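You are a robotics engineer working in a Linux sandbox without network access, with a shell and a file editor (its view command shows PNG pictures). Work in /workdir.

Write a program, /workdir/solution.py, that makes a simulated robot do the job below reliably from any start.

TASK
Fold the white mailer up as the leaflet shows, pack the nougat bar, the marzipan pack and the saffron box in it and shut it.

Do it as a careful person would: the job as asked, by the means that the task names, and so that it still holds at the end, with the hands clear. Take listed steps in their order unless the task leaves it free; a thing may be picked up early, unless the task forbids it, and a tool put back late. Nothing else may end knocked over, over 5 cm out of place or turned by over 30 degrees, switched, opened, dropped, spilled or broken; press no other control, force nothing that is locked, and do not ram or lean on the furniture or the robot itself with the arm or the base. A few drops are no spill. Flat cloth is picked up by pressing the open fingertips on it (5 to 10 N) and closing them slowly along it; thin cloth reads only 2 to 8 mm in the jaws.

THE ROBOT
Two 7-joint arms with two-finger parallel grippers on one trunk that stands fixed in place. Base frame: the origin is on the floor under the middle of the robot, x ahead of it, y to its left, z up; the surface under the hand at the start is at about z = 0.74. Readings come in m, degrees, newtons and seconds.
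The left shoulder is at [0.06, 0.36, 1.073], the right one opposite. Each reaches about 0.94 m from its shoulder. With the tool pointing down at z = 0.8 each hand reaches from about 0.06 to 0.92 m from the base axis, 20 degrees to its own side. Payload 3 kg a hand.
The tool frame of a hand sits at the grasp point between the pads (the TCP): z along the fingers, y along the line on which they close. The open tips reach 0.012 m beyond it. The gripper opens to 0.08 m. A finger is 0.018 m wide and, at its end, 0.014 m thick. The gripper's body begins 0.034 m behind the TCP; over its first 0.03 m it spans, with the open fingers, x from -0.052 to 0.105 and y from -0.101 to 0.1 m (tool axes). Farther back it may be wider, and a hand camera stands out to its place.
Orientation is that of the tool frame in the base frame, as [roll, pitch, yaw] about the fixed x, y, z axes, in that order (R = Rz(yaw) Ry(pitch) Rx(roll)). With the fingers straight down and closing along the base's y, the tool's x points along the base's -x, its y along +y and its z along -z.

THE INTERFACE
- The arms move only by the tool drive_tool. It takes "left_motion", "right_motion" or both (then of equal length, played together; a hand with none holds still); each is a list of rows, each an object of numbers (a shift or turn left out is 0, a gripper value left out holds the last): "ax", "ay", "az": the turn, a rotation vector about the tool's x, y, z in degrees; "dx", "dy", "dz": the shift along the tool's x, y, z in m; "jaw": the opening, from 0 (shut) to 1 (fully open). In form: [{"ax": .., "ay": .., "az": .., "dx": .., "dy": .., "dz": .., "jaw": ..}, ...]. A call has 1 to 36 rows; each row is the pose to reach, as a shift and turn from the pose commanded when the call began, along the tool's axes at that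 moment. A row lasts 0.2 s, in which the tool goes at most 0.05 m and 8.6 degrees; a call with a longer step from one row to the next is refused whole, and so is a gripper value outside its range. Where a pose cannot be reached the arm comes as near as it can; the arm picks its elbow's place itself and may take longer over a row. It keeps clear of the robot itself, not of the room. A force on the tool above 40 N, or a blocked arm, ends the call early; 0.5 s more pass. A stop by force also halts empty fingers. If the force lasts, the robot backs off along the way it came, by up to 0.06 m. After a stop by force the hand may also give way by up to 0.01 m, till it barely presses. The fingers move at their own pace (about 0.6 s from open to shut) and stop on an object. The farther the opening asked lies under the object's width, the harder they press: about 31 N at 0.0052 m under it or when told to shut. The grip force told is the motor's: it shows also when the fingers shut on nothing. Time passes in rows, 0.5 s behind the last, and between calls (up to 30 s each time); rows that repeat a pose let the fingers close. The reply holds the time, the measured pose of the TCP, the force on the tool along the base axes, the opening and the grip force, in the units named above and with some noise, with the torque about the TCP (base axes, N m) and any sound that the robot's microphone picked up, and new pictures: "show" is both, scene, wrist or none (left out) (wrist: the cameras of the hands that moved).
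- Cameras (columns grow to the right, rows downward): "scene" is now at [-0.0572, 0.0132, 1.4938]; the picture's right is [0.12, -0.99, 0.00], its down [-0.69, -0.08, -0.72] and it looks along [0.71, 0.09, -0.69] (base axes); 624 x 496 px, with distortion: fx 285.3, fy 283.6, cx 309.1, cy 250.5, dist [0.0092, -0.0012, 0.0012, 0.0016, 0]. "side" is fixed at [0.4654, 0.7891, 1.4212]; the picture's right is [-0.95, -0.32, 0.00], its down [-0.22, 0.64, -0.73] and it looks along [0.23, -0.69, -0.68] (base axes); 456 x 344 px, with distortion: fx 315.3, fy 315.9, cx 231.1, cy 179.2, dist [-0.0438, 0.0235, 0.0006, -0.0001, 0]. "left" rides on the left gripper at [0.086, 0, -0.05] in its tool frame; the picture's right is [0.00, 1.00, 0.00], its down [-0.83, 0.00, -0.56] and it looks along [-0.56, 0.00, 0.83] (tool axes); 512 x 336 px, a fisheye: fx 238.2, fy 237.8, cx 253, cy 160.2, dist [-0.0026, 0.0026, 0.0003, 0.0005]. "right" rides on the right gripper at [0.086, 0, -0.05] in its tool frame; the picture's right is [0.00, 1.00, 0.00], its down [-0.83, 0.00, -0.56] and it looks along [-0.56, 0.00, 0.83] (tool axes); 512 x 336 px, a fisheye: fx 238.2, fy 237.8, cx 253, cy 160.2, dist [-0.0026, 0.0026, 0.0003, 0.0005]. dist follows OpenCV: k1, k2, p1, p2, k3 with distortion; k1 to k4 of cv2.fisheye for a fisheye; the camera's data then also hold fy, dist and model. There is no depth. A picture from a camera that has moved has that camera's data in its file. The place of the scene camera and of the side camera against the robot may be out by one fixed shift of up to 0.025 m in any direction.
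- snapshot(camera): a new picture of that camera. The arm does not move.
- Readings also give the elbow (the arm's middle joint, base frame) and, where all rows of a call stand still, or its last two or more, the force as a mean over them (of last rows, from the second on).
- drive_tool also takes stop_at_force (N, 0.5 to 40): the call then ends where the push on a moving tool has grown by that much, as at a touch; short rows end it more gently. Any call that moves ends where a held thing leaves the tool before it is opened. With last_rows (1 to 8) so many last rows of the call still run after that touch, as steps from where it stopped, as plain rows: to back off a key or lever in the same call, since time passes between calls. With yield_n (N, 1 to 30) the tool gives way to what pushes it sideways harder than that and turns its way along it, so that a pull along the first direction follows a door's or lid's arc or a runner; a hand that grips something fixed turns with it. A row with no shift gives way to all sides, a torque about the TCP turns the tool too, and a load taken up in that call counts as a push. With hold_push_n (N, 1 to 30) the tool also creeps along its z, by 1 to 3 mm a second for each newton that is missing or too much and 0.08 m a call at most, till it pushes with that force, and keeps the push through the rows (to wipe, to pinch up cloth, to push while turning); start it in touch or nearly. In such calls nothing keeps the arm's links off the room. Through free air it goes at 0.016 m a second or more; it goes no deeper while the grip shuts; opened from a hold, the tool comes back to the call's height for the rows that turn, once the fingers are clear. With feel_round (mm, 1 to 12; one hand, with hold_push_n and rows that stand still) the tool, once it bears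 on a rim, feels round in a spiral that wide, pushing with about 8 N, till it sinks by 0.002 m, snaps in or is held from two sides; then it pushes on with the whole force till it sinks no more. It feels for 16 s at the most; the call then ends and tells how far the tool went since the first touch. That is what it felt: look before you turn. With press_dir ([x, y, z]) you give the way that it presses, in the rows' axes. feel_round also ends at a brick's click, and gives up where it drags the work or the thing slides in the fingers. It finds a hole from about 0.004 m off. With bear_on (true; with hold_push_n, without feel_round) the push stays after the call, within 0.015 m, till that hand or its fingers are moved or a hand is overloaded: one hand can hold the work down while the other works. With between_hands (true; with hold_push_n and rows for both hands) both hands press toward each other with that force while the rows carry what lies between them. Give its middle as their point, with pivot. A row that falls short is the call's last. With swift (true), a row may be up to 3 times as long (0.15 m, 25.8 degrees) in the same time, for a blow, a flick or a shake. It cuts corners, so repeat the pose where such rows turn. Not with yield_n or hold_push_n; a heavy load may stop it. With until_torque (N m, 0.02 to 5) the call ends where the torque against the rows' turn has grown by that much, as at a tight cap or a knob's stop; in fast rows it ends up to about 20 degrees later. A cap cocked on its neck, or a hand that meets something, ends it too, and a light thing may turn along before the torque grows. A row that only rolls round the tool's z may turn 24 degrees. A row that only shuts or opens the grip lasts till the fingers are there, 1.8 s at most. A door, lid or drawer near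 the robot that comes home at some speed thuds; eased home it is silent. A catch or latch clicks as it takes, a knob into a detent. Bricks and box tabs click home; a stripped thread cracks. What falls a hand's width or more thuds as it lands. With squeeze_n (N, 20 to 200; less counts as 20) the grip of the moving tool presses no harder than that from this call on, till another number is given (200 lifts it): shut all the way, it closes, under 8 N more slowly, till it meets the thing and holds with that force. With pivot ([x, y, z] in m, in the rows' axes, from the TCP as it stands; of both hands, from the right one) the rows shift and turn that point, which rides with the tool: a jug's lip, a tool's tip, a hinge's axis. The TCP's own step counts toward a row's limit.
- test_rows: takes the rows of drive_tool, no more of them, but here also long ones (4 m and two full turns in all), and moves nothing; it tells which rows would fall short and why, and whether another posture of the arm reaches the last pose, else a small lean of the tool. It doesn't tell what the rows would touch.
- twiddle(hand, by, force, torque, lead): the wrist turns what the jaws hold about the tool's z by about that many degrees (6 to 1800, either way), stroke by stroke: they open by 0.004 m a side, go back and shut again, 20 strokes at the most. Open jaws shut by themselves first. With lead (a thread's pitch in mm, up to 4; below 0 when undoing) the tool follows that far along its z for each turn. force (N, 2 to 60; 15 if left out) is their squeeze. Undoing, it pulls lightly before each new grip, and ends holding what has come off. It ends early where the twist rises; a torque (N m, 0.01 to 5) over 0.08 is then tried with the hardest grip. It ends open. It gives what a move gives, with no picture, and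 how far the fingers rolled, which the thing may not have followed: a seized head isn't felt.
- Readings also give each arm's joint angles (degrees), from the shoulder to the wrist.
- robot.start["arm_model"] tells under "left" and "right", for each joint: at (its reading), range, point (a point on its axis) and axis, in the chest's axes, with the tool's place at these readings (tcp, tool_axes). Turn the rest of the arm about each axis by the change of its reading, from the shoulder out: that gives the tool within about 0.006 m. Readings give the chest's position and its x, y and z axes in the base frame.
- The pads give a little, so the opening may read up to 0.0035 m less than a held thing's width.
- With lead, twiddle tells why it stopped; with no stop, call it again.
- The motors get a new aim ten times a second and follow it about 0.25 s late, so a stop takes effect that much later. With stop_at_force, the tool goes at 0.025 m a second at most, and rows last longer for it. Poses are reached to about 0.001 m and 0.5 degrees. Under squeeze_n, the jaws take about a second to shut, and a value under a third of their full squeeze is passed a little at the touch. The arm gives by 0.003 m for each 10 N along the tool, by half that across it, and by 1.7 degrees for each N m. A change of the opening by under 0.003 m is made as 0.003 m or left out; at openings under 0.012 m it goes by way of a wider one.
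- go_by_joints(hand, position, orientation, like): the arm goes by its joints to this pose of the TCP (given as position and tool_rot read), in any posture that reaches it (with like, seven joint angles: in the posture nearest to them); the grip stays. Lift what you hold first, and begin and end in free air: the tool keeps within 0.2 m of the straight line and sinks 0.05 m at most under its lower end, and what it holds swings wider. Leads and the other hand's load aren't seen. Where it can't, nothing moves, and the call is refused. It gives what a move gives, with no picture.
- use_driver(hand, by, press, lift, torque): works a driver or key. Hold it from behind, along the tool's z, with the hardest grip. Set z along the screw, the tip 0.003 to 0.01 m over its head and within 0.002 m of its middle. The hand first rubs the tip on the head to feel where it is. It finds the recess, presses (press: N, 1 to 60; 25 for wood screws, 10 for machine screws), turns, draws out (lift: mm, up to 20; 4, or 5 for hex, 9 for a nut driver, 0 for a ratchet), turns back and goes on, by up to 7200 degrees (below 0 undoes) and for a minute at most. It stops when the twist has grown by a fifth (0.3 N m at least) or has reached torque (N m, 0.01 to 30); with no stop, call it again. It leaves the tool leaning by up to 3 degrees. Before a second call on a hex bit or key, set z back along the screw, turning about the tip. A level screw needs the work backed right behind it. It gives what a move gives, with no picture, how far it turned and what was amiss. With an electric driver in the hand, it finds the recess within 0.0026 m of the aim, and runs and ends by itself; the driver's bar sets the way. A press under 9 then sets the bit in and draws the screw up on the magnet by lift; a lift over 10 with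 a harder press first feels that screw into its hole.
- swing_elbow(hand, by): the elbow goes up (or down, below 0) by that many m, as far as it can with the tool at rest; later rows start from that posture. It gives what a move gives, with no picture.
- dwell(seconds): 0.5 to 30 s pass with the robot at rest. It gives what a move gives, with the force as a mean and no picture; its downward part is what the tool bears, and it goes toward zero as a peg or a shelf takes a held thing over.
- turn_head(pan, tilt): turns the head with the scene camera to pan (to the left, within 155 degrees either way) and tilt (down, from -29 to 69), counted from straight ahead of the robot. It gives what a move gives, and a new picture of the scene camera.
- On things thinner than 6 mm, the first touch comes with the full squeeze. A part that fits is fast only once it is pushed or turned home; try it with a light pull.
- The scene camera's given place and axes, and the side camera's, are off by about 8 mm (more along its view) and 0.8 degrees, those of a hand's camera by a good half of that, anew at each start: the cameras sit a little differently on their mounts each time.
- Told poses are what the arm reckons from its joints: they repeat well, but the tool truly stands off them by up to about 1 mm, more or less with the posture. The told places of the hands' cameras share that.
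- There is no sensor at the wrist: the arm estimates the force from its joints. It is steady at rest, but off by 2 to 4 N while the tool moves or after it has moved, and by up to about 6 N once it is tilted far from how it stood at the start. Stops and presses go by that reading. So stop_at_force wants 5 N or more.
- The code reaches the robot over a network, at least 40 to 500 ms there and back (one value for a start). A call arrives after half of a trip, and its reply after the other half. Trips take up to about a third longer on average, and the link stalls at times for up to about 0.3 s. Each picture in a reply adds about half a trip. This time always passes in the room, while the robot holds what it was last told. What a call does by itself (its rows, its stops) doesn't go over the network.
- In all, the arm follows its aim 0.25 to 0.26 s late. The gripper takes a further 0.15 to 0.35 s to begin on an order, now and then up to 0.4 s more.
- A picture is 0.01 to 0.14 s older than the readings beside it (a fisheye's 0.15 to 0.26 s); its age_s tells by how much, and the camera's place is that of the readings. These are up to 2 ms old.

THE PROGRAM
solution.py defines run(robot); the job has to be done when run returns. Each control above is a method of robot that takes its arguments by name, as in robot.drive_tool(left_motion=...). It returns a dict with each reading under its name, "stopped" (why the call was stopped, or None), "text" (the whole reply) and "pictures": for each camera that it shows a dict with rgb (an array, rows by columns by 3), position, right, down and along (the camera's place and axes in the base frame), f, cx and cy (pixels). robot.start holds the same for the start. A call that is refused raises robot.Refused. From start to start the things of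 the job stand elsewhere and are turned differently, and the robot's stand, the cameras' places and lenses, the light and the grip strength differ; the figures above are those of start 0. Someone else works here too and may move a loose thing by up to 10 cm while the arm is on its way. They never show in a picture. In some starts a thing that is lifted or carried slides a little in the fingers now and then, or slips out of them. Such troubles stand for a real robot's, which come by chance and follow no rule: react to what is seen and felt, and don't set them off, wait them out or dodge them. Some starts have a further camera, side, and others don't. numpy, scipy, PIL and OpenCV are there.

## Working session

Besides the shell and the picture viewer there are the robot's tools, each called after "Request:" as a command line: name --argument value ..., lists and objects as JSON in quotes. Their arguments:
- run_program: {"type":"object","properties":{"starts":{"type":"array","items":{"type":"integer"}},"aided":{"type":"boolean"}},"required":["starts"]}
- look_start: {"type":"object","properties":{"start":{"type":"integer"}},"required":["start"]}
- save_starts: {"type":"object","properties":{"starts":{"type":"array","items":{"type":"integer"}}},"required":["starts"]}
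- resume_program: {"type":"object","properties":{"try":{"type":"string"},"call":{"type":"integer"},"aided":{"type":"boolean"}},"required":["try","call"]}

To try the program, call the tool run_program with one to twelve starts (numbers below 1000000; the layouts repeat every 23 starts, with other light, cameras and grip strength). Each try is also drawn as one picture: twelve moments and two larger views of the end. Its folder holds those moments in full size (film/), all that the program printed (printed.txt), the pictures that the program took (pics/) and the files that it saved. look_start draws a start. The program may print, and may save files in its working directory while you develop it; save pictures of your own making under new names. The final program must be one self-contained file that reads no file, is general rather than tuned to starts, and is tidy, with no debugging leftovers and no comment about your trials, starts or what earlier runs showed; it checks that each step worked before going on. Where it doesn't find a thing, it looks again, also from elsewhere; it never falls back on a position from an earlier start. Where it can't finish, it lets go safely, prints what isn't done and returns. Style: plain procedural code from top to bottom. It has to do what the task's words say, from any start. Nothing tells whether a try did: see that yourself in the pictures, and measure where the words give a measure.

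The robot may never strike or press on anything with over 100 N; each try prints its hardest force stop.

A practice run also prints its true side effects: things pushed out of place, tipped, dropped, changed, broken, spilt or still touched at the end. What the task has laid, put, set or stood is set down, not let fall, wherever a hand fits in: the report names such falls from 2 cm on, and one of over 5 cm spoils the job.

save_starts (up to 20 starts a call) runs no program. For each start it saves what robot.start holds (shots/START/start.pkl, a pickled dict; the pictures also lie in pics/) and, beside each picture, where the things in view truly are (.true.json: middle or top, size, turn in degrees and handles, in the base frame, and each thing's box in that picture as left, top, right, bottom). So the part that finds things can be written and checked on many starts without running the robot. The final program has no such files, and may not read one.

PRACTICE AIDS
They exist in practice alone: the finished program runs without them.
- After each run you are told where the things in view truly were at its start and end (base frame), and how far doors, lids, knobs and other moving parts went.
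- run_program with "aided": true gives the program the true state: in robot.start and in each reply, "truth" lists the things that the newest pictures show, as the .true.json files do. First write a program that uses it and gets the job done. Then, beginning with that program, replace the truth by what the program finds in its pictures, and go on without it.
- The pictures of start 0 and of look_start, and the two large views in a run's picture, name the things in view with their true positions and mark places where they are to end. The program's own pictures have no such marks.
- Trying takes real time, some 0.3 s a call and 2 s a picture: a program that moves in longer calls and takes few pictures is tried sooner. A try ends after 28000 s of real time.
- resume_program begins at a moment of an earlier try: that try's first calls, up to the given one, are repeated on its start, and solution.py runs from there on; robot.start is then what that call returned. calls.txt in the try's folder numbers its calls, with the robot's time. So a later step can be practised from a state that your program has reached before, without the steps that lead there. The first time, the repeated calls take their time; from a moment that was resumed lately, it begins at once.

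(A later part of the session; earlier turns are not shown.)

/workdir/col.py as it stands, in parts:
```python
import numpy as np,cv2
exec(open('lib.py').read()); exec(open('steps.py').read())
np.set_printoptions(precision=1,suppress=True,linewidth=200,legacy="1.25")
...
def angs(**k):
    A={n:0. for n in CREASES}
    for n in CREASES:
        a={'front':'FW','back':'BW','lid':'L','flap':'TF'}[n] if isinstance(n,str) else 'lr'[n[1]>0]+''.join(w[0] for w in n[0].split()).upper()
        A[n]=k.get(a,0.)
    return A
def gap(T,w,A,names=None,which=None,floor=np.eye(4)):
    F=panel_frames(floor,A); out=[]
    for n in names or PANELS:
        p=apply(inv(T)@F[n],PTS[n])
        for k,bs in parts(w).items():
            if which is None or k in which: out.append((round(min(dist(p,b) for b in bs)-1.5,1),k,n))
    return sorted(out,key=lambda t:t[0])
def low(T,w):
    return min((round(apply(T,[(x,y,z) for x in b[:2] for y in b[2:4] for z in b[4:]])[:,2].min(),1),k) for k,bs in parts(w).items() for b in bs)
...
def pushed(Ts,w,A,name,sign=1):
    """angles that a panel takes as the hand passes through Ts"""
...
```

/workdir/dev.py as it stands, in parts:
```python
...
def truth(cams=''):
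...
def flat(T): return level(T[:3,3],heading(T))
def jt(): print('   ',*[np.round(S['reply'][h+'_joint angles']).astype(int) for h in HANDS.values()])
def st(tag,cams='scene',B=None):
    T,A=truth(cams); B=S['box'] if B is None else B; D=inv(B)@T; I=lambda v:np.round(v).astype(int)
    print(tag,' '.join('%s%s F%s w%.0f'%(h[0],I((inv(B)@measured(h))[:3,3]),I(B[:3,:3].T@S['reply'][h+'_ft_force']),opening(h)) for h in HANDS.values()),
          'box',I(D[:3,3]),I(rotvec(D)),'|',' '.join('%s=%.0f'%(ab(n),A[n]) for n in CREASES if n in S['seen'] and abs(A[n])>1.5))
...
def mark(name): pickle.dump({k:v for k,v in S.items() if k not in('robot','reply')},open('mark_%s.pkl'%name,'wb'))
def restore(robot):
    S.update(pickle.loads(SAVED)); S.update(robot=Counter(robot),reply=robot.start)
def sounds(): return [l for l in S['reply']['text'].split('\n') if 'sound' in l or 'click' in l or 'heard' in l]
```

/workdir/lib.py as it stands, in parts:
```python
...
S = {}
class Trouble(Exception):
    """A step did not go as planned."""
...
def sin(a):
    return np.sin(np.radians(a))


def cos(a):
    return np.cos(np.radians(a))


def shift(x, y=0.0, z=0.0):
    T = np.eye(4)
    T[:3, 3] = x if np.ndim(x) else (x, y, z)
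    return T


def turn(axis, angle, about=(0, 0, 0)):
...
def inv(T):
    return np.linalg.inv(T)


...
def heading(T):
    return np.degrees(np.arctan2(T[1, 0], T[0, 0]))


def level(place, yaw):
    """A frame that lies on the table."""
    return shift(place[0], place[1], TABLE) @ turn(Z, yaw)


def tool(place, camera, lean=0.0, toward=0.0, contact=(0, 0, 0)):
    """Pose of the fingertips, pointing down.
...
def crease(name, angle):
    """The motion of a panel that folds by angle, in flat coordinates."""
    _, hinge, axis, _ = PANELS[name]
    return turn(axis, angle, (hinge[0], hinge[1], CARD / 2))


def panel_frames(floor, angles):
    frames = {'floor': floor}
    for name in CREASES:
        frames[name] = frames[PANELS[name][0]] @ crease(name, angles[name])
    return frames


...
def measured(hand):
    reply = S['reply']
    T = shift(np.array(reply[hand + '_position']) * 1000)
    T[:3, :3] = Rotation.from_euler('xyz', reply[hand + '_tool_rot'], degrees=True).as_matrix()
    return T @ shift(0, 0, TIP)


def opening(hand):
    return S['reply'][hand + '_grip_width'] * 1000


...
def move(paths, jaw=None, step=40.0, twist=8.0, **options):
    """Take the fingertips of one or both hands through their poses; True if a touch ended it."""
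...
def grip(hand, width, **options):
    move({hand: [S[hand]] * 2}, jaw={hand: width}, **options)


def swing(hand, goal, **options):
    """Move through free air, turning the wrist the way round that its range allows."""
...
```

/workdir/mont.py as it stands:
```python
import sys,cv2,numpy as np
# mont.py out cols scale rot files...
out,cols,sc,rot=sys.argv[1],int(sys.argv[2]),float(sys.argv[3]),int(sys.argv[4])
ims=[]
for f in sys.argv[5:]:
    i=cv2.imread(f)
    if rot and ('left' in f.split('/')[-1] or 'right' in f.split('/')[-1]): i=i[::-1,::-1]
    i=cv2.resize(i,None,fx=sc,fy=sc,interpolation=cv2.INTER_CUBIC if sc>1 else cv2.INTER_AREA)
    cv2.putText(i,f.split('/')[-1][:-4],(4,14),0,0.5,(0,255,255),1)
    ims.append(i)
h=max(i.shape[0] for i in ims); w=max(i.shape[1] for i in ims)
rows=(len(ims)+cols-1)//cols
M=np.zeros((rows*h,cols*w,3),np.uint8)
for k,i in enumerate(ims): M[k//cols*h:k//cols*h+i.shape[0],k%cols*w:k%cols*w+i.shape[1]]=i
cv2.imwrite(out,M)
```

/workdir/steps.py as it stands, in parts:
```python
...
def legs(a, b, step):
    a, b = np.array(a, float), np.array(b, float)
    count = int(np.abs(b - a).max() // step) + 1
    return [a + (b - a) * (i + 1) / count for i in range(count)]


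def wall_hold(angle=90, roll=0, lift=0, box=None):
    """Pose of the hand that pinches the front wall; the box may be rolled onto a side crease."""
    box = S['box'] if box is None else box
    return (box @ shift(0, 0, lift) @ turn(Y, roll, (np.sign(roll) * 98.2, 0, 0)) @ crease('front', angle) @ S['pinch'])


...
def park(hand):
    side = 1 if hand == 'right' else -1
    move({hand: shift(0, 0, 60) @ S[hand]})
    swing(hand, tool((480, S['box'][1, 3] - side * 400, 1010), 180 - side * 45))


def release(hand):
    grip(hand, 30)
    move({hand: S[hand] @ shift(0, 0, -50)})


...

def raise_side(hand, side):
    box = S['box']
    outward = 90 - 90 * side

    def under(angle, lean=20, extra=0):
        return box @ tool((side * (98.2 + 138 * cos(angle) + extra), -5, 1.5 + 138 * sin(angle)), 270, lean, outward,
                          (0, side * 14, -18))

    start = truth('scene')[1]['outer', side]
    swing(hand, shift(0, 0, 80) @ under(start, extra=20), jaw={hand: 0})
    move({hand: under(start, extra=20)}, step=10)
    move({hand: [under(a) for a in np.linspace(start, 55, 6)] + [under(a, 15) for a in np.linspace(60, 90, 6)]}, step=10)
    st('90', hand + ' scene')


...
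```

Request:
resume_program --try "059_start2" --call 154 --aided true

```text
start 2: the program ran to its end; ended at 210 s after 16 calls; force stops 0; side effects: parcel flap is still touched; parcel left inner is still touched; picture: runs/060_start2/film.png
truly, at the start (base frame, m): white mailer middle [0.589, 0.194, 0.741], turned -89.0 degrees; nougat bar middle [0.673, -0.262, 0.754], turned -85.0 degrees; white mailer inside top [0.593, 0.194, 0.743], turned -89.0 degrees; marzipan pack middle [0.588, -0.269, 0.755], turned -85.0 degrees; saffron box middle [0.503, -0.277, 0.754], turned -85.0 degrees; goods tray middle [0.588, -0.269, 0.746], turned -85.0 degrees; white mailer front wall middle [0.5, 0.192, 0.741], turned to 0.0 degrees (shut 90.0, open 0.0); white mailer right outer wall middle [0.592, 0.062, 0.741], turned to -0.0 degrees (shut 90.0, open 0.0); white mailer right front ear middle [0.503, 0.072, 0.741], turned to -0.0 degrees (shut 90.0, open 0.0); white mailer back wall middle [0.68, 0.196, 0.741], turned to -0.0 degrees (shut 90.0, open 0.0); white mailer right wall top middle [0.593, 0.026, 0.741], turned to 0.0 degrees (shut 90.0, open 0.0); white mailer right back ear middle [0.681, 0.076, 0.741], turned to 0.0 degrees (shut 90.0, open 0.0); white mailer left outer wall middle [0.587, 0.326, 0.741], turned to -0.0 degrees (shut 90.0, open 0.0); white mailer left front ear middle [0.498, 0.313, 0.741], turned to -0.0 degrees (shut 90.0, open 0.0); white mailer right inner wall middle [0.594, -0.011, 0.741], turned to 0.0 degrees (shut 90.0, open 0.0); white mailer left back ear middle [0.676, 0.316, 0.741], turned to 0.0 degrees (shut 90.0, open 0.0)
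truly, at the end (base frame, m): white mailer middle [0.565, 0.025, 0.742], turned -15.0 degrees; nougat bar middle [0.673, -0.262, 0.754], turned -85.0 degrees; white mailer inside top [0.566, 0.029, 0.744], turned -15.0 degrees; marzipan pack middle [0.588, -0.269, 0.755], turned -85.0 degrees; saffron box middle [0.503, -0.277, 0.754], turned -85.0 degrees; white mailer left outer wall middle [0.468, 0.051, 0.776], turned to 88.1 degrees (shut 90.0, open 0.0); white mailer left inner wall middle [0.488, 0.045, 0.783], turned to 85.2 degrees (shut 90.0, open 0.0); white mailer left wall top middle [0.47, 0.05, 0.811], turned to 68.6 degrees (shut 90.0, open 0.0); white mailer left front ear middle [0.464, 0.017, 0.776], turned to 89.2 degrees (shut 90.0, open 0.0); white mailer tuck flap middle [0.586, 0.106, 0.947], turned to 2.3 degrees (shut 90.0, open 0.0); white mailer left lid wing middle [0.474, 0.118, 0.864], turned to -0.2 degrees (shut 90.0, open 0.0); white mailer back wall middle [0.579, 0.079, 0.777], turned to 90.9 degrees (shut 90.0, open 0.0); white mailer lid middle [0.582, 0.089, 0.864], turned to -14.0 degrees (shut 90.0, open 0.0); white mailer front wall middle [0.549, -0.032, 0.775], turned to 85.8 degrees (shut 90.0, open 0.0); white mailer right lid wing middle [0.69, 0.06, 0.864], turned to 0.1 degrees (shut 90.0, open 0.0); white mailer right back ear middle [0.695, 0.048, 0.775], turned to 0.8 degrees (shut 90.0, open 0.0)
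truly, parts that move: white mailer front wall turns from 90 (shut) to 0 (open) degrees: 0 at the start, 0 to 85.8 on the way, 85.8 at the end; white mailer right outer wall turns from 90 (shut) to 0 (open) degrees: -0 at the start, -0 to -0 on the way, -0 at the end; white mailer right front ear turns from 90 (shut) to 0 (open) degrees: -0 at the start, -0 to -0 on the way, -0 at the end; white mailer back wall turns from 90 (shut) to 0 (open) degrees: -0 at the start, -0 to 91.1 on the way, 90.9 at the end; white mailer right wall top turns from 90 (shut) to 0 (open) degrees: 0 at the start, 0 to 0 on the way, 0 at the end; white mailer right back ear turns from 90 (shut) to 0 (open) degrees: 0 at the start, 0 to 0.8 on the way, 0.8 at the end; white mailer left outer wall turns from 90 (shut) to 0 (open) degrees: -0 at the start, -0 to 90.2 on the way, 88.1 at the end; white mailer left front ear turns from 90 (shut) to 0 (open) degrees: -0 at the start, -0 to 89.8 on the way, 89.2 at the end
[]
down26 l[ 46  79 210] F[ 0  1 -1] w3 r[-93  -5  28] F[-2 -2  4] w9 box [ 2 -5  1] [0 0 0] | FW=86 BW=91 L=-14 TF=3 lFE=90 lO=90 lT=68 lI=112
[]
down24 l[ 46  79 210] F[-1  1 -2] w3 r[-93  -5  28] F[-1 -2  7] w9 box [ 2 -5  1] [0 0 0] | FW=86 BW=91 L=-14 TF=3 lFE=90 lO=90 lT=69 lI=111
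[]
down22 l[ 46  79 210] F[-1  2 -3] w3 r[-93  -4  28] F[-1  0  9] w9 box [ 2 -5  1] [0 0 0] | FW=86 BW=91 L=-13 TF=2 lFE=90 lO=90 lT=69 lI=111
[]
down20 l[ 46  79 210] F[-1  2 -3] w3 r[-93  -4  28] F[-2 -3 14] w9 box [ 2 -5  1] [0 0 0] | FW=86 BW=91 L=-13 TF=2 lFE=90 lO=90 lT=69 lI=111
open l[ 45  79 211] F[-1  1  1] w3 r[-94  -5  29] F[2 0 1] w50 box [ 1 -5  1] [1 0 0] | FW=86 BW=91 L=-14 TF=2 lFE=89 lO=88 lT=69 lI=85
```

```bash
cd /workdir && cat > t.py <<'E'
def run(robot):
    restore(robot); box=S['box']
    grip('right',16); st('16','right scene')
    grip('right',10.5); print(opening('right'),S['reply']['right_finger_force']); st('10.5','right scene')
    for z in (26,24,22,20,18,16):
        move({'right':box@tool((-93,-5,z),270)},step=1); print(sounds(),opening('right')); st('down%d'%z,'right scene')
        if S['reply']['right_ft_force'][2]>22: break
    mark('shut')
    move({'right':box@tool((-93,-5,29),270)}); grip('right',70); st('open','right scene')
E
./mk t.py 059 shut
```

```text
059_start2 call 154
```

Request:
resume_program --try "059_start2" --call 154 --aided true

```text
start 2: the program ran to its end; ended at 216 s after 28 calls; force stops 0; side effects: parcel flap is still touched; picture: runs/061_start2/film.png
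truly, at the start (base frame, m): white mailer middle [0.589, 0.194, 0.741], turned -89.0 degrees; nougat bar middle [0.673, -0.262, 0.754], turned -85.0 degrees; white mailer inside top [0.593, 0.194, 0.743], turned -89.0 degrees; marzipan pack middle [0.588, -0.269, 0.755], turned -85.0 degrees; saffron box middle [0.503, -0.277, 0.754], turned -85.0 degrees; goods tray middle [0.588, -0.269, 0.746], turned -85.0 degrees; white mailer front wall middle [0.5, 0.192, 0.741], turned to 0.0 degrees (shut 90.0, open 0.0); white mailer right outer wall middle [0.592, 0.062, 0.741], turned to -0.0 degrees (shut 90.0, open 0.0); white mailer right front ear middle [0.503, 0.072, 0.741], turned to -0.0 degrees (shut 90.0, open 0.0); white mailer back wall middle [0.68, 0.196, 0.741], turned to -0.0 degrees (shut 90.0, open 0.0); white mailer right wall top middle [0.593, 0.026, 0.741], turned to 0.0 degrees (shut 90.0, open 0.0); white mailer right back ear middle [0.681, 0.076, 0.741], turned to 0.0 degrees (shut 90.0, open 0.0); white mailer left outer wall middle [0.587, 0.326, 0.741], turned to -0.0 degrees (shut 90.0, open 0.0); white mailer left front ear middle [0.498, 0.313, 0.741], turned to -0.0 degrees (shut 90.0, open 0.0); white mailer right inner wall middle [0.594, -0.011, 0.741], turned to 0.0 degrees (shut 90.0, open 0.0); white mailer left back ear middle [0.676, 0.316, 0.741], turned to 0.0 degrees (shut 90.0, open 0.0)
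truly, at the end (base frame, m): white mailer middle [0.565, 0.024, 0.742], turned -15.0 degrees; nougat bar middle [0.673, -0.262, 0.754], turned -85.0 degrees; white mailer inside top [0.566, 0.028, 0.744], turned -15.0 degrees; marzipan pack middle [0.588, -0.269, 0.755], turned -85.0 degrees; saffron box middle [0.503, -0.277, 0.754], turned -85.0 degrees; white mailer left inner wall middle [0.477, 0.047, 0.779], turned to 107.0 degrees (shut 90.0, open 0.0); white mailer left outer wall middle [0.469, 0.049, 0.776], turned to 89.7 degrees (shut 90.0, open 0.0); white mailer left wall top middle [0.472, 0.048, 0.811], turned to 69.5 degrees (shut 90.0, open 0.0); white mailer left front ear middle [0.464, 0.016, 0.776], turned to 89.5 degrees (shut 90.0, open 0.0); white mailer tuck flap middle [0.586, 0.106, 0.946], turned to 2.9 degrees (shut 90.0, open 0.0); white mailer left lid wing middle [0.474, 0.118, 0.863], turned to -0.2 degrees (shut 90.0, open 0.0); white mailer back wall middle [0.579, 0.078, 0.777], turned to 90.9 degrees (shut 90.0, open 0.0); white mailer lid middle [0.582, 0.089, 0.864], turned to -14.6 degrees (shut 90.0, open 0.0); white mailer front wall middle [0.549, -0.033, 0.775], turned to 85.8 degrees (shut 90.0, open 0.0); white mailer right lid wing middle [0.69, 0.06, 0.864], turned to 0.1 degrees (shut 90.0, open 0.0); white mailer right back ear middle [0.695, 0.047, 0.775], turned to 0.8 degrees (shut 90.0, open 0.0)
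truly, parts that move: white mailer front wall turns from 90 (shut) to 0 (open) degrees: 0 at the start, 0 to 85.8 on the way, 85.8 at the end; white mailer right outer wall turns from 90 (shut) to 0 (open) degrees: -0 at the start, -0 to -0 on the way, -0 at the end; white mailer right front ear turns from 90 (shut) to 0 (open) degrees: -0 at the start, -0 to -0 on the way, -0 at the end; white mailer back wall turns from 90 (shut) to 0 (open) degrees: -0 at the start, -0 to 91.1 on the way, 90.9 at the end; white mailer right wall top turns from 90 (shut) to 0 (open) degrees: 0 at the start, 0 to 0 on the way, 0 at the end; white mailer right back ear turns from 90 (shut) to 0 (open) degrees: 0 at the start, 0 to 0.8 on the way, 0.8 at the end; white mailer left outer wall turns from 90 (shut) to 0 (open) degrees: -0 at the start, -0 to 90.2 on the way, 89.7 at the end; white mailer left front ear turns from 90 (shut) to 0 (open) degrees: -0 at the start, -0 to 89.8 on the way, 89.5 at the end
16 l[ 46  79 210] F[ 0  0 -1] w3 r[-92  -5  29] F[-1 -1 -1] w15 box [ 0 -6  1] [1 0 0] | FW=86 BW=91 L=-15 TF=3 lFE=90 lO=90 lT=74 lI=99
12.200000000000001 6.9
10.5 l[ 46  80 211] F[ 0  0 -2] w3 r[-93  -5  29] F[-1 -1  0] w12 box [ 1 -6  1] [1 0 0] | FW=86 BW=91 L=-15 TF=3 lFE=90 lO=90 lT=69 lI=106
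[] 11.799999999999999
down26 l[ 45  79 210] F[-2  1 -2] w3 r[-93  -5  28] F[1 0 4] w12 box [ 1 -6  1] [0 0 0] | FW=86 BW=91 L=-14 TF=3 lFE=90 lO=90 lT=70 lI=107
[] 11.799999999999999
down24 l[ 45  79 209] F[-2  1 -4] w3 r[-93  -4  27] F[ 0 -1  7] w12 box [ 1 -6  0] [0 0 0] | FW=86 BW=91 L=-13 TF=2 lFE=90 lO=90 lT=70 lI=107
[] 11.799999999999999
down22 l[ 45  79 209] F[-2  1 -5] w3 r[-93  -4  26] F[ 0 -1  8] w12 box [ 1 -6  0] [0 0 0] | FW=86 BW=91 L=-13 TF=2 lFE=90 lO=90 lT=70 lI=107
[] 11.9
down20 l[ 45  79 209] F[-2  1 -5] w3 r[-93  -4  26] F[-1 -3 11] w12 box [ 1 -5  0] [0 0 0] | FW=86 BW=91 L=-13 TF=2 lFE=90 lO=90 lT=70 lI=107
[] 11.9
down18 l[ 45  79 210] F[-2  1 -4] w3 r[-93  -4  26] F[-1 -2 12] w12 box [ 1 -5  0] [0 0 0] | FW=86 BW=91 L=-13 TF=2 lFE=90 lO=90 lT=70 lI=107
[] 11.9
down16 l[ 45  79 210] F[-1  1 -5] w3 r[-93  -3  25] F[-2 -6 18] w12 box [ 1 -5  0] [0 0 0] | FW=86 BW=91 L=-13 TF=2 lFE=90 lO=90 lT=70 lI=107
open l[ 46  80 210] F[-3  1  0] w3 r[-94  -5  29] F[ 0 -1  0] w70 box [ 1 -6  1] [1 0 0] | FW=86 BW=91 L=-15 TF=3 lFE=90 lO=90 lT=70 lI=107
```

```bash
cd /workdir && cat > t.py <<'E'
def run(robot):
    restore(robot); box=S['box']
    for w in (16,10.5):
        grip('right',w); print([l for l in S['reply']['text'].split('\n') if not l.startswith(('left','right','chest','head'))], [k for k in S['reply'] if not k.startswith(('left','right'))])
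    grip('right',70); st('open','right scene')
    move({'right':box@tool((-93,-5,110),270)})
    move({'right':box@tool((-60,-20,95),270)},jaw={'right':80}); st('a','right')
    swing('right',box@tool((-85,-15,85),350,10,0)); st('b','right')
E
./mk t.py 059 shut; python3 mont.py m.png 1 2 1 $(ls runs/061_start2/pics/*right.png | tail -1)
```

```text
059_start2 call 154
```

Request:
resume_program --try "059_start2" --call 154 --aided true

```text
start 2: the program ran to its end; ended at 213 s after 10 calls; force stops 0; side effects: parcel flap is still touched; parcel lid is still touched; picture: runs/062_start2/film.png
truly, at the start (base frame, m): white mailer middle [0.589, 0.194, 0.741], turned -89.0 degrees; nougat bar middle [0.673, -0.262, 0.754], turned -85.0 degrees; white mailer inside top [0.593, 0.194, 0.743], turned -89.0 degrees; marzipan pack middle [0.588, -0.269, 0.755], turned -85.0 degrees; saffron box middle [0.503, -0.277, 0.754], turned -85.0 degrees; goods tray middle [0.588, -0.269, 0.746], turned -85.0 degrees; white mailer front wall middle [0.5, 0.192, 0.741], turned to 0.0 degrees (shut 90.0, open 0.0); white mailer right outer wall middle [0.592, 0.062, 0.741], turned to -0.0 degrees (shut 90.0, open 0.0); white mailer right front ear middle [0.503, 0.072, 0.741], turned to -0.0 degrees (shut 90.0, open 0.0); white mailer back wall middle [0.68, 0.196, 0.741], turned to -0.0 degrees (shut 90.0, open 0.0); white mailer right wall top middle [0.593, 0.026, 0.741], turned to 0.0 degrees (shut 90.0, open 0.0); white mailer right back ear middle [0.681, 0.076, 0.741], turned to 0.0 degrees (shut 90.0, open 0.0); white mailer left outer wall middle [0.587, 0.326, 0.741], turned to -0.0 degrees (shut 90.0, open 0.0); white mailer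 left front ear middle [0.498, 0.313, 0.741], turned to -0.0 degrees (shut 90.0, open 0.0); white mailer right inner wall middle [0.594, -0.011, 0.741], turned to 0.0 degrees (shut 90.0, open 0.0); white mailer left back ear middle [0.676, 0.316, 0.741], turned to 0.0 degrees (shut 90.0, open 0.0)
truly, at the end (base frame, m): white mailer middle [0.562, 0.044, 0.742], turned -21.0 degrees; nougat bar middle [0.673, -0.262, 0.754], turned -85.0 degrees; white mailer inside top [0.563, 0.048, 0.743], turned -21.0 degrees; marzipan pack middle [0.588, -0.269, 0.755], turned -85.0 degrees; saffron box middle [0.503, -0.277, 0.754], turned -85.0 degrees; white mailer tuck flap middle [0.588, 0.113, 0.948], turned to -3.7 degrees (shut 90.0, open 0.0); white mailer left inner wall middle [0.458, 0.084, 0.809], turned to 59.2 degrees (shut 90.0, open 0.0); white mailer left front ear middle [0.458, 0.047, 0.776], turned to 82.5 degrees (shut 90.0, open 0.0); white mailer left wall top middle [0.428, 0.095, 0.795], turned to 53.2 degrees (shut 90.0, open 0.0); white mailer left outer wall middle [0.449, 0.087, 0.767], turned to 47.6 degrees (shut 90.0, open 0.0); white mailer left back ear middle [0.482, 0.11, 0.775], turned to 83.3 degrees (shut 90.0, open 0.0); white mailer front wall middle [0.541, -0.011, 0.775], turned to 85.8 degrees (shut 90.0, open 0.0); white mailer lid middle [0.585, 0.105, 0.863], turned to -1.2 degrees (shut 90.0, open 0.0); white mailer left lid wing middle [0.48, 0.145, 0.863], turned to -0.2 degrees (shut 90.0, open 0.0); white mailer right lid wing middle [0.689, 0.065, 0.863], turned to 0.1 degrees (shut 90.0, open 0.0); white mailer back wall middle [0.582, 0.099, 0.775], turned to 86.6 degrees (shut 90.0, open 0.0)
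truly, parts that move: white mailer front wall turns from 90 (shut) to 0 (open) degrees: 0 at the start, 0 to 85.8 on the way, 85.8 at the end; white mailer right outer wall turns from 90 (shut) to 0 (open) degrees: -0 at the start, -0 to -0 on the way, -0 at the end; white mailer right front ear turns from 90 (shut) to 0 (open) degrees: -0 at the start, -19.8 to -0 on the way, -19.8 at the end; white mailer back wall turns from 90 (shut) to 0 (open) degrees: -0 at the start, -0 to 91.1 on the way, 86.6 at the end; white mailer right wall top turns from 90 (shut) to 0 (open) degrees: 0 at the start, 0 to 0 on the way, 0 at the end; white mailer right back ear turns from 90 (shut) to 0 (open) degrees: 0 at the start, 0 to 0.8 on the way, 0.8 at the end; white mailer left outer wall turns from 90 (shut) to 0 (open) degrees: -0 at the start, -0 to 90.2 on the way, 47.6 at the end; white mailer left front ear turns from 90 (shut) to 0 (open) degrees: -0 at the start, -0 to 89.8 on the way, 82.5 at the end
['clock: 203.6'] ['stopped', 'text', 'clock', 'chest position', 'chest axes', 'head pan, tilt', 'truth', 'pictures']
['clock: 205.4'] ['stopped', 'text', 'clock', 'chest position', 'chest axes', 'head pan, tilt', 'truth', 'pictures']
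open l[ 46  79 210] F[-1  0  0] w3 r[-92  -5  29] F[0 0 0] w70 box [ 1 -6  1] [1 0 0] | FW=86 BW=91 L=-15 TF=3 lFE=89 lO=87 lT=68 lI=76
a l[ 46  79 211] F[ 0  1 -1] w3 r[-60 -20  95] F[-1  0  0] w80 box [ 0 -6  1] [1 0 0] | FW=86 BW=90 L=-14 TF=3 lFE=83 lO=50 lT=54 lI=60 rFE=-20
b l[ 45  82 212] F[-2  6  3] w4 r[-85 -17  85] F[ 2 -6  1] w80 box [-7 13  0] [ 0  0 -6] | FW=86 BW=87 TF=-4 lFE=82 lBE=83 lO=48 lI=59 rFE=-20
```

View /workdir/m.png

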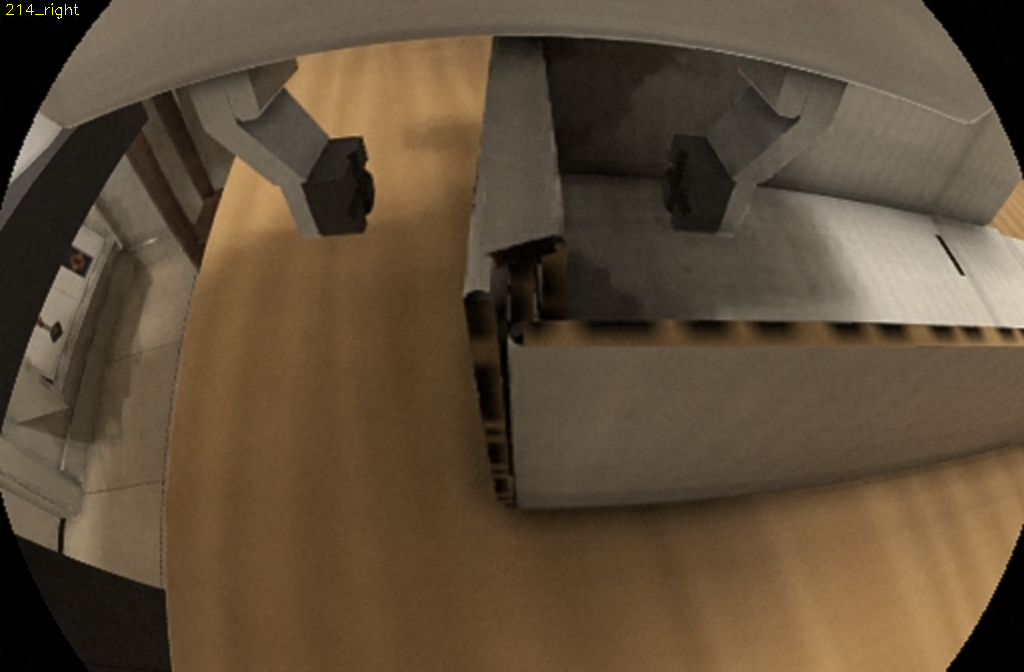

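```bash
cd /workdir && sed -i "s/^def sounds().*/def sounds(): return [l for l in S['reply']['text'].split('\\\\n') if not l.startswith(('left','right','chest','head','clock'))]/" dev.py && tail -1 dev.py && cat > t.py <<'E'
def run(robot):
    restore(robot); box=S['box']
    grip('right',16); grip('right',10.5)
    for z in (26,23,20,16):
        move({'right':box@tool((-93,-5,z),270)},step=1); print(z,sounds(),opening('right'),S['reply']['right_ft_force'])
    move({'right':box@tool((-93,-5,29),270)}); print(sounds()); grip('right',30); print(sounds()); st('open','right scene')
    for w in (8.5,6):
        move({'right':box@tool((-93,-5,29),270)}); grip('right',16); grip('right',w); print(sounds(),opening('right'),S['reply']['right_finger_force']); st('w','right scene')
        move({'right':box@tool((-93,-5,15),270)},step=1); print(sounds(),opening('right')); st('down','right scene')
    move({'right':box@tool((-93,-5,29),270)}); grip('right',70); st('open','right scene'); mark('shut')
E
./mk t.py 059 shut
```

```text
def sounds(): return [l for l in S['reply']['text'].split('\n') if not l.startswith(('left','right','chest','head','clock'))]
059_start2 call 154
```

Request:
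resume_program --try "059_start2" --call 154 --aided true

```text
start 2: the program ran to its end; ended at 230 s after 30 calls; force stops 0; side effects: parcel flap is still touched; picture: runs/063_start2/film.png
truly, at the start (base frame, m): white mailer middle [0.589, 0.194, 0.741], turned -89.0 degrees; nougat bar middle [0.673, -0.262, 0.754], turned -85.0 degrees; white mailer inside top [0.593, 0.194, 0.743], turned -89.0 degrees; marzipan pack middle [0.588, -0.269, 0.755], turned -85.0 degrees; saffron box middle [0.503, -0.277, 0.754], turned -85.0 degrees; goods tray middle [0.588, -0.269, 0.746], turned -85.0 degrees; white mailer front wall middle [0.5, 0.192, 0.741], turned to 0.0 degrees (shut 90.0, open 0.0); white mailer right outer wall middle [0.592, 0.062, 0.741], turned to -0.0 degrees (shut 90.0, open 0.0); white mailer right front ear middle [0.503, 0.072, 0.741], turned to -0.0 degrees (shut 90.0, open 0.0); white mailer back wall middle [0.68, 0.196, 0.741], turned to -0.0 degrees (shut 90.0, open 0.0); white mailer right wall top middle [0.593, 0.026, 0.741], turned to 0.0 degrees (shut 90.0, open 0.0); white mailer right back ear middle [0.681, 0.076, 0.741], turned to 0.0 degrees (shut 90.0, open 0.0); white mailer left outer wall middle [0.587, 0.326, 0.741], turned to -0.0 degrees (shut 90.0, open 0.0); white mailer left front ear middle [0.498, 0.313, 0.741], turned to -0.0 degrees (shut 90.0, open 0.0); white mailer right inner wall middle [0.594, -0.011, 0.741], turned to 0.0 degrees (shut 90.0, open 0.0); white mailer left back ear middle [0.676, 0.316, 0.741], turned to 0.0 degrees (shut 90.0, open 0.0)
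truly, at the end (base frame, m): white mailer middle [0.565, 0.024, 0.742], turned -15.0 degrees; nougat bar middle [0.673, -0.262, 0.754], turned -85.0 degrees; white mailer inside top [0.566, 0.028, 0.744], turned -15.0 degrees; marzipan pack middle [0.588, -0.269, 0.755], turned -85.0 degrees; saffron box middle [0.503, -0.277, 0.754], turned -85.0 degrees; white mailer left inner wall middle [0.476, 0.047, 0.777], turned to 97.9 degrees (shut 90.0, open 0.0); white mailer left outer wall middle [0.47, 0.049, 0.776], turned to 89.6 degrees (shut 90.0, open 0.0); white mailer left wall top middle [0.473, 0.048, 0.81], turned to 81.4 degrees (shut 90.0, open 0.0); white mailer left front ear middle [0.465, 0.017, 0.775], turned to 89.5 degrees (shut 90.0, open 0.0); white mailer tuck flap middle [0.587, 0.106, 0.946], turned to 2.8 degrees (shut 90.0, open 0.0); white mailer left lid wing middle [0.474, 0.118, 0.863], turned to -0.2 degrees (shut 90.0, open 0.0); white mailer back wall middle [0.579, 0.078, 0.777], turned to 90.8 degrees (shut 90.0, open 0.0); white mailer lid middle [0.582, 0.089, 0.863], turned to -14.3 degrees (shut 90.0, open 0.0); white mailer front wall middle [0.55, -0.032, 0.775], turned to 88.0 degrees (shut 90.0, open 0.0); white mailer right lid wing middle [0.69, 0.06, 0.863], turned to 0.1 degrees (shut 90.0, open 0.0); white mailer right back ear middle [0.695, 0.047, 0.775], turned to 0.8 degrees (shut 90.0, open 0.0)
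truly, parts that move: white mailer front wall turns from 90 (shut) to 0 (open) degrees: 0 at the start, 0 to 88 on the way, 88 at the end; white mailer right outer wall turns from 90 (shut) to 0 (open) degrees: -0 at the start, -0 to -0 on the way, -0 at the end; white mailer right front ear turns from 90 (shut) to 0 (open) degrees: -0 at the start, -0 to -0 on the way, -0 at the end; white mailer back wall turns from 90 (shut) to 0 (open) degrees: -0 at the start, -0 to 91.1 on the way, 90.8 at the end; white mailer right wall top turns from 90 (shut) to 0 (open) degrees: 0 at the start, 0 to 0 on the way, 0 at the end; white mailer right back ear turns from 90 (shut) to 0 (open) degrees: 0 at the start, 0 to 0.8 on the way, 0.8 at the end; white mailer left outer wall turns from 90 (shut) to 0 (open) degrees: -0 at the start, -0 to 90.2 on the way, 89.6 at the end; white mailer left front ear turns from 90 (shut) to 0 (open) degrees: -0 at the start, -0 to 89.8 on the way, 89.5 at the end
26 [] 11.9 [0.0, 0.1, 2.6]
23 [] 11.700000000000001 [0.5, -0.7, 7.3]
20 [] 11.9 [-1.1, -2.0, 9.1]
16 [] 11.9 [-3.8, -5.3, 19.3]
[]
[]
open l[ 45  80 211] F[-1  0  1] w3 r[-94  -5  29] F[ 0 -2 -1] w30 box [ 1 -5  1] [1 0 0] | FW=86 BW=91 L=-14 TF=3 lFE=90 lO=90 lT=70 lI=107
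[] 9.4 4.5
w l[ 46  79 211] F[-1 -1  0] w3 r[-94  -5  29] F[-1 -2  0] w9 box [ 1 -5  1] [1 0 0] | FW=86 BW=91 L=-14 TF=3 lFE=90 lO=90 lT=71 lI=110
['heard: click, click'] 9.5
down l[ 45  79 210] F[ 1  1 -4] w3 r[-93  -4  24] F[-2 -6 17] w10 box [ 2 -5  1] [0 0 0] | FW=88 BW=91 L=-13 TF=2 lFE=90 lO=90 lT=81 lI=99
[] 9.5 12.1
w l[ 46  80 211] F[0 1 0] w3 r[-94  -5  29] F[ 1 -1  0] w10 box [ 1 -5  1] [1 0 0] | FW=88 BW=91 L=-14 TF=2 lFE=90 lO=90 lT=82 lI=99
[] 9.5
down l[ 45  80 210] F[-1  0 -2] w3 r[-93  -3  24] F[-2 -2 18] w10 box [ 2 -5  0] [0 0 0] | FW=88 BW=91 L=-12 TF=2 lFE=90 lO=90 lT=82 lI=99
open l[ 46  80 211] F[-2  2  0] w3 r[-94  -5  30] F[ 1 -1  0] w70 box [ 1 -6  1] [1 0 0] | FW=88 BW=91 L=-14 TF=3 lFE=90 lO=90 lT=81 lI=98
```

```bash
cd /workdir
python3 - <<'E'
s=open('steps.py').read()
i=s.index('def raise_side(')
s=s[:i]+'''def under_side(side, angle, lean=20, extra=0):
    return S['box'] @ tool((side * (98.2 + 138 * cos(angle) + extra), -5, 1.5 + 138 * sin(angle)), 270, lean,
                           90 - 90 * side, (0, side * 14, -18))


def reach_under(hand, side, angle):
    swing(hand, shift(0, 0, 80) @ under_side(side, angle, extra=25), jaw={hand: 0})
    move({hand: [under_side(side, angle, extra=25), under_side(side, angle)]}, step=10)


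def raise_side(hand, side, start):
    move({hand: [under_side(side, a) for a in np.linspace(start, 55, 6)]
          + [under_side(side, a, 15) for a in np.linspace(60, 90, 6)]}, step=10)
    st('90', hand + ' scene')


def roll_in(hand, side):
    box = S['box']
    outward = 90 - 90 * side

    def over(out, z, width=50, lean=15):
        return box @ tool((side * out, -5, z), 270, lean, outward, (0, side * (width / 2 + 7), 0))

    move({hand: over(107, 118)}, jaw={hand: 50})
    move({hand: [over(95 + 50 * cos(a), 71 + 50 * sin(a)) for a in range(105, 181, 15)]}, step=10)
    move({hand: [over(54, 50, lean=8), over(56, 29, lean=0)]}, step=8)
    st('down', hand + ' scene')


def click_in(hand, side):
    def astride(z, lean=0, out=95):
        return S['box'] @ tool((side * out, -5, z), 270, lean, 90 - 90 * side)

    move({hand: astride(29, out=92)}, jaw={hand: 30}, step=2, squeeze_n=200)
    for attempt in range(4):
        move({hand: [astride(29)] * 3}, jaw={hand: 8.5}); st('squeeze', hand + ' scene')
        if opening(hand) > 11:
            move({hand: [astride(30, 7), astride(29)]}, twist=2); st('rock', hand + ' scene')
        if opening(hand) < 11:
            move({hand: astride(15)}, step=1.5); print(sounds()); heard = S['reply']['text']; st('press', hand + ' scene')
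            if 'click' in heard:
                return
        move({hand: astride(29)}, jaw={hand: 24})
    raise Trouble('no click')


def side_hold(side, box=None, z=26):
    return (S['box'] if box is None else box) @ tool((side * 95, -5, z), 270)


def fold_flap():
    def held(lid, flap):
        return S['box'] @ crease('back', 89) @ crease('lid', lid) @ crease('flap', flap) @ S['grasp']

    S['grasp'] = inv(panel_frames(*truth('left scene'))['flap']) @ measured('left')
    stages = [(-14, 3), (-50, 10), (-105, 58), (-112, 108), (-55, 55)]
    for a, b in zip(stages, stages[1:]):
        move({'left': [held(*k) for k in legs(a, b, 5)]}, step=15, twist=5); st(str(b), 'left scene')
    release('left')


def carry(hand, goal, height=25):
    """Lift the box by the hand that holds it and set it down elsewhere."""
    start = S['box']
    hold = inv(start) @ S[hand]
    path = [level((1 - t) * start[:2, 3] + t * goal[:2, 3], heading(start) + t * ((heading(goal) - heading(start) + 180) % 360 - 180))
            for t in np.linspace(0, 1, 9)]
    move({hand: [shift(0, 0, height) @ B @ hold for B in path] + [shift(0, 0, 6) @ goal @ hold]}, step=25, twist=6)
    move({hand: goal @ hold}, step=3)
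    S['box'] = goal


def ear_path(side, end, lean=35):
    def at(angle, z=40, extra=0):
        r = 36
        corner = (11.5 + extra, 9 * np.clip((90 - angle) / 10, -1, 1))
        place = (side * (94.8 + r * cos(angle) + 1.5 * sin(angle) + corner[0]),
                 end * (56.5 - r * sin(angle) + 1.5 * cos(angle) + corner[1]), z)
        return S['box'] @ tool(place, 270, lean, 90 - 90 * side) 
    return at
'''
open('steps.py','w').write(s)
E
cat > k.py <<'E'
exec(open('col.py').read())
S['box']=np.eye(4)
def P(u,v,z,lean=35,fw=0,cam=270): return shift(u,v,z)@turn(X,fw)@tool((0,0,0),cam,lean,0)
for e in (33,45):
  A=angs(FW=88,BW=88,L=e-88,TF=55,lFE=90,lBE=90,lO=90,lT=81,lI=98,rFE=-20)
  Ts=[P(185,72,45,35,12),P(135,72,40,35,12),P(132,45,40,35,12),P(120,26,40,35,10),P(100,18,40,35,5),P(80,22,40,35,5),P(68,34,40,35,5),P(66,43,40,35,5)]
  an=pushed(Ts,0,A,('back ear',1)); print(an)
  for T,a in zip(Ts,[0]+list(an)):
    B=dict(A); B['back ear',1]=a; print(T[:3,3],low(T,0),gap(T,0,B)[:3])
E
python3 k.py
```

```text
[  3.  44.  74. 104. 134. 159. 173.]
[185.  72.  45.] (18.7, 'body') [(25.2, 'tip', ('back ear', 1)), (32.5, 'body', ('wing', 1)), (34.3, 'tip', ('inner', 1))]
[135.  72.  40.] (13.7, 'body') [(0.1, 'finger', ('back ear', 1)), (0.7, 'tip', ('back ear', 1)), (2.1, 'finger', ('wing', 1))]
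[132.  45.  40.] (13.7, 'body') [(0.1, 'tip', ('back ear', 1)), (4.0, 'finger', ('back ear', 1)), (11.7, 'cam', ('front ear', 1))]
[120.  26.  40.] (14.7, 'body') [(0.2, 'tip', ('back ear', 1)), (8.0, 'cam', ('front ear', 1)), (9.9, 'finger', ('back ear', 1))]
[100.  18.  40.] (17.1, 'body') [(0.4, 'tip', ('back ear', 1)), (4.5, 'cam', ('front ear', 1)), (8.8, 'finger', ('back ear', 1))]
[80. 22. 40.] (17.1, 'body') [(-5.9, 'cam', ('front ear', 1)), (0.2, 'tip', ('back ear', 1)), (6.0, 'finger', ('back ear', 1))]
[68. 34. 40.] (17.1, 'body') [(-7.6, 'cam', ('front ear', 1)), (-5.1, 'block', ('wing', 1)), (-0.7, 'cam', 'front')]
[66. 43. 40.] (17.1, 'body') [(-9.2, 'block', ('wing', 1)), (-5.9, 'body', ('wing', 1)), (-4.4, 'cam', ('front ear', 1))]
[  3.  44.  74. 104. 134. 159. 173.]
[185.  72.  45.] (18.7, 'body') [(22.5, 'body', ('wing', 1)), (25.2, 'tip', ('back ear', 1)), (34.3, 'tip', ('inner', 1))]
[135.  72.  40.] (13.7, 'body') [(-2.7, 'body', ('wing', 1)), (-2.4, 'block', ('wing', 1)), (0.1, 'finger', ('back ear', 1))]
[132.  45.  40.] (13.7, 'body') [(0.1, 'tip', ('back ear', 1)), (4.0, 'finger', ('back ear', 1)), (11.7, 'cam', ('front ear', 1))]
[120.  26.  40.] (14.7, 'body') [(0.2, 'tip', ('back ear', 1)), (8.0, 'cam', ('front ear', 1)), (9.9, 'finger', ('back ear', 1))]
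[100.  18.  40.] (17.1, 'body') [(0.4, 'tip', ('back ear', 1)), (4.5, 'cam', ('front ear', 1)), (8.8, 'finger', ('back ear', 1))]
[80. 22. 40.] (17.1, 'body') [(-5.9, 'cam', ('front ear', 1)), (0.2, 'tip', ('back ear', 1)), (2.9, 'block', ('wing', 1))]
[68. 34. 40.] (17.1, 'body') [(-8.1, 'block', ('wing', 1)), (-7.6, 'cam', ('front ear', 1)), (-0.7, 'cam', 'front')]
[66. 43. 40.] (17.1, 'body') [(-11.4, 'block', ('wing', 1)), (-7.0, 'body', ('wing', 1)), (-4.4, 'cam', ('front ear', 1))]
```

```bash
cd /workdir && cat > k.py <<'E'
exec(open('col.py').read())
S['box']=np.eye(4)
def P(u,v,z,lean=10,fw=0,cam=270): return shift(u,v,z)@turn(X,fw)@tool((0,0,0),cam,lean,0)
for e in (35,):
  A=angs(FW=88,BW=88,L=e-88,TF=55,lFE=90,lBE=90,lO=90,lT=81,lI=98,rFE=-20)
  Ts=[P(185,76,45,20,12),P(137,74,42,20,12),P(136,45,38,15,10),P(124,26,36,10,8),P(102,16,36,10,8),P(80,18,36,10,8),P(68,32,38,10,10),P(68,43,40,10,12)]
  an=pushed(Ts,0,A,('back ear',1)); print(an)
  for T,a in zip(Ts,[0]+list(an)):
    B=dict(A); B['back ear',1]=a; print(T[:3,3],low(T,0),gap(T,0,B)[:3])
  A['back ear',1]=85
  Ts=[P(135,-92,36),P(140,-60,36),P(134,-40,36),P(122,-25,36),P(102,-16,36),P(80,-18,36),P(68,-32,36),P(68,-43,36)]
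  an=pushed(Ts,0,A,('front ear',1)); print(an)
  for T,a in zip(Ts,[-20]+list(an)):
    B=dict(A); B['front ear',1]=a; print(T[:3,3],low(T,0),gap(T,0,B)[:3])
E
python3 k.py
```

```text
[  1.  44.  81. 103. 133. 159. 173.]
[185.  76.  45.] (38.4, 'tip') [(14.9, 'body', ('wing', 1)), (24.6, 'tip', ('back ear', 1)), (29.3, 'block', ('wing', 1))]
[137.  74.  42.] (35.4, 'tip') [(-2.8, 'finger', ('wing', 1)), (-0.5, 'body', ('wing', 1)), (-0.0, 'finger', ('back ear', 1))]
[136.  45.  38.] (32.9, 'tip') [(0.3, 'finger', ('back ear', 1)), (1.7, 'tip', ('back ear', 1)), (5.4, 'cam', ('front ear', 1))]
[124.  26.  36.] (32.3, 'tip') [(0.1, 'finger', ('back ear', 1)), (4.1, 'cam', ('front ear', 1)), (7.4, 'tip', ('back ear', 1))]
[102.  16.  36.] (32.3, 'tip') [(0.4, 'tip', ('back ear', 1)), (1.2, 'finger', ('back ear', 1)), (1.7, 'cam', ('front ear', 1))]
[80. 18. 36.] (32.3, 'tip') [(-0.3, 'cam', 'front'), (-0.3, 'cam', ('front ear', 1)), (0.3, 'tip', ('back ear', 1))]
[68. 32. 38.] (34.0, 'tip') [(-5.1, 'cam', 'front'), (-2.9, 'cam', ('front ear', 1)), (0.5, 'tip', ('back ear', 1))]
[68. 43. 40.] (35.8, 'tip') [(-7.7, 'cam', 'front'), (-5.2, 'cam', ('front ear', 1)), (0.4, 'tip', ('back ear', 1))]
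[ 26  61  86 109 134 160 175]
[135. -92.  36.] (33.6, 'tip') [(4.9, 'finger', ('front ear', 1)), (5.4, 'tip', ('front ear', 1)), (18.7, 'body', ('front ear', 1))]
[140. -60.  36.] (33.6, 'tip') [(-0.0, 'finger', ('front ear', 1)), (6.2, 'tip', ('front ear', 1)), (19.0, 'body', ('front ear', 1))]
[134. -40.  36.] (33.6, 'tip') [(0.1, 'finger', ('front ear', 1)), (7.8, 'tip', ('front ear', 1)), (16.5, 'finger', 'front')]
[122. -25.  36.] (33.6, 'tip') [(0.4, 'finger', ('front ear', 1)), (9.1, 'tip', ('front ear', 1)), (17.5, 'body', 'front')]
[102. -16.  36.] (33.6, 'tip') [(0.1, 'finger', ('front ear', 1)), (3.1, 'tip', ('front ear', 1)), (10.9, 'finger', ('back ear', 1))]
[ 80. -18.  36.] (33.6, 'tip') [(0.3, 'finger', ('front ear', 1)), (0.5, 'tip', ('front ear', 1)), (10.0, 'cam', 'front')]
[ 68. -32.  36.] (33.6, 'tip') [(0.4, 'tip', ('front ear', 1)), (0.6, 'finger', ('front ear', 1)), (7.9, 'body', 'front')]
[ 68. -43.  36.] (33.6, 'tip') [(0.6, 'finger', ('front ear', 1)), (0.8, 'tip', ('front ear', 1)), (3.4, 'finger', 'front')]
```

```bash
cd /workdir && python3 - <<'E'
s=open('steps.py').read()
i=s.index('def ear_path(')
s=s[:i]+'''def take_corner(hand):
    """Pinch the standing front wall near its left end."""
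    S['pinch'] = shift(-62, -100, 1.5) @ turn(Z, -22) @ tool((0, 0, 0), 180, 90, -90)
    swing(hand, wall_hold(88) @ shift(0, 0, -50), jaw={hand: 30})
    move({hand: wall_hold(88)}, step=10)
    grip(hand, 0, squeeze_n=200)


def fold_last_ears(hand):
    def at(u, v, z=42, lean=10, forward=0):
        return S['box'] @ shift(u, v, z) @ turn(X, forward) @ tool((0, 0, 0), 270, lean, 0)

    swing(hand, at(200, 76, 130, 20, 12), jaw={hand: 0})
    move({hand: at(195, 76, 44, 20, 12)})
    move({hand: [at(137, 74, 44, 20, 12), at(136, 45, 42, 15, 8), at(124, 26, forward=3), at(102, 16), at(80, 18),
                 at(68, 32), at(68, 43)]}, step=8); st('back ear', hand + ' scene')
    move({hand: [at(68, 15), at(68, 0, 85), at(135, -95, 85)]}, step=15)
    move({hand: [at(135, -95), at(140, -60), at(134, -40), at(122, -25), at(102, -16), at(80, -18), at(68, -32),
                 at(68, -43)]}, step=8); st('front ear', hand + ' scene')
    move({hand: [at(68, -15), at(68, -10, 100), at(260, -10, 130)]}, step=15); st('ears', hand + ' scene')
'''
open('steps.py','w').write(s)
open('t.py','w').write('''def run(robot):
    restore(robot)
    S['box']=flat(truth('right scene')[0])
    move({'right':side_hold(-1,z=27)},jaw={'right':25}); move({'right':side_hold(-1,z=23)},step=1.5); grip('right',0,squeeze_n=200); st('hold','right scene')
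    fold_flap(); jt(); st('flap','left scene'); park('left'); mark('flap')
    carry('right',level((580,150),90)); st('turned','right scene'); jt(); release('right')
    S['box']=flat(truth('right scene')[0]); take_corner('right'); st('corner','right scene'); jt(); mark('corner')
    fold_last_ears('left'); jt(); mark('ears')
''')
E
./mk t.py 063 shut
```

```text
063_start2 call 184
```

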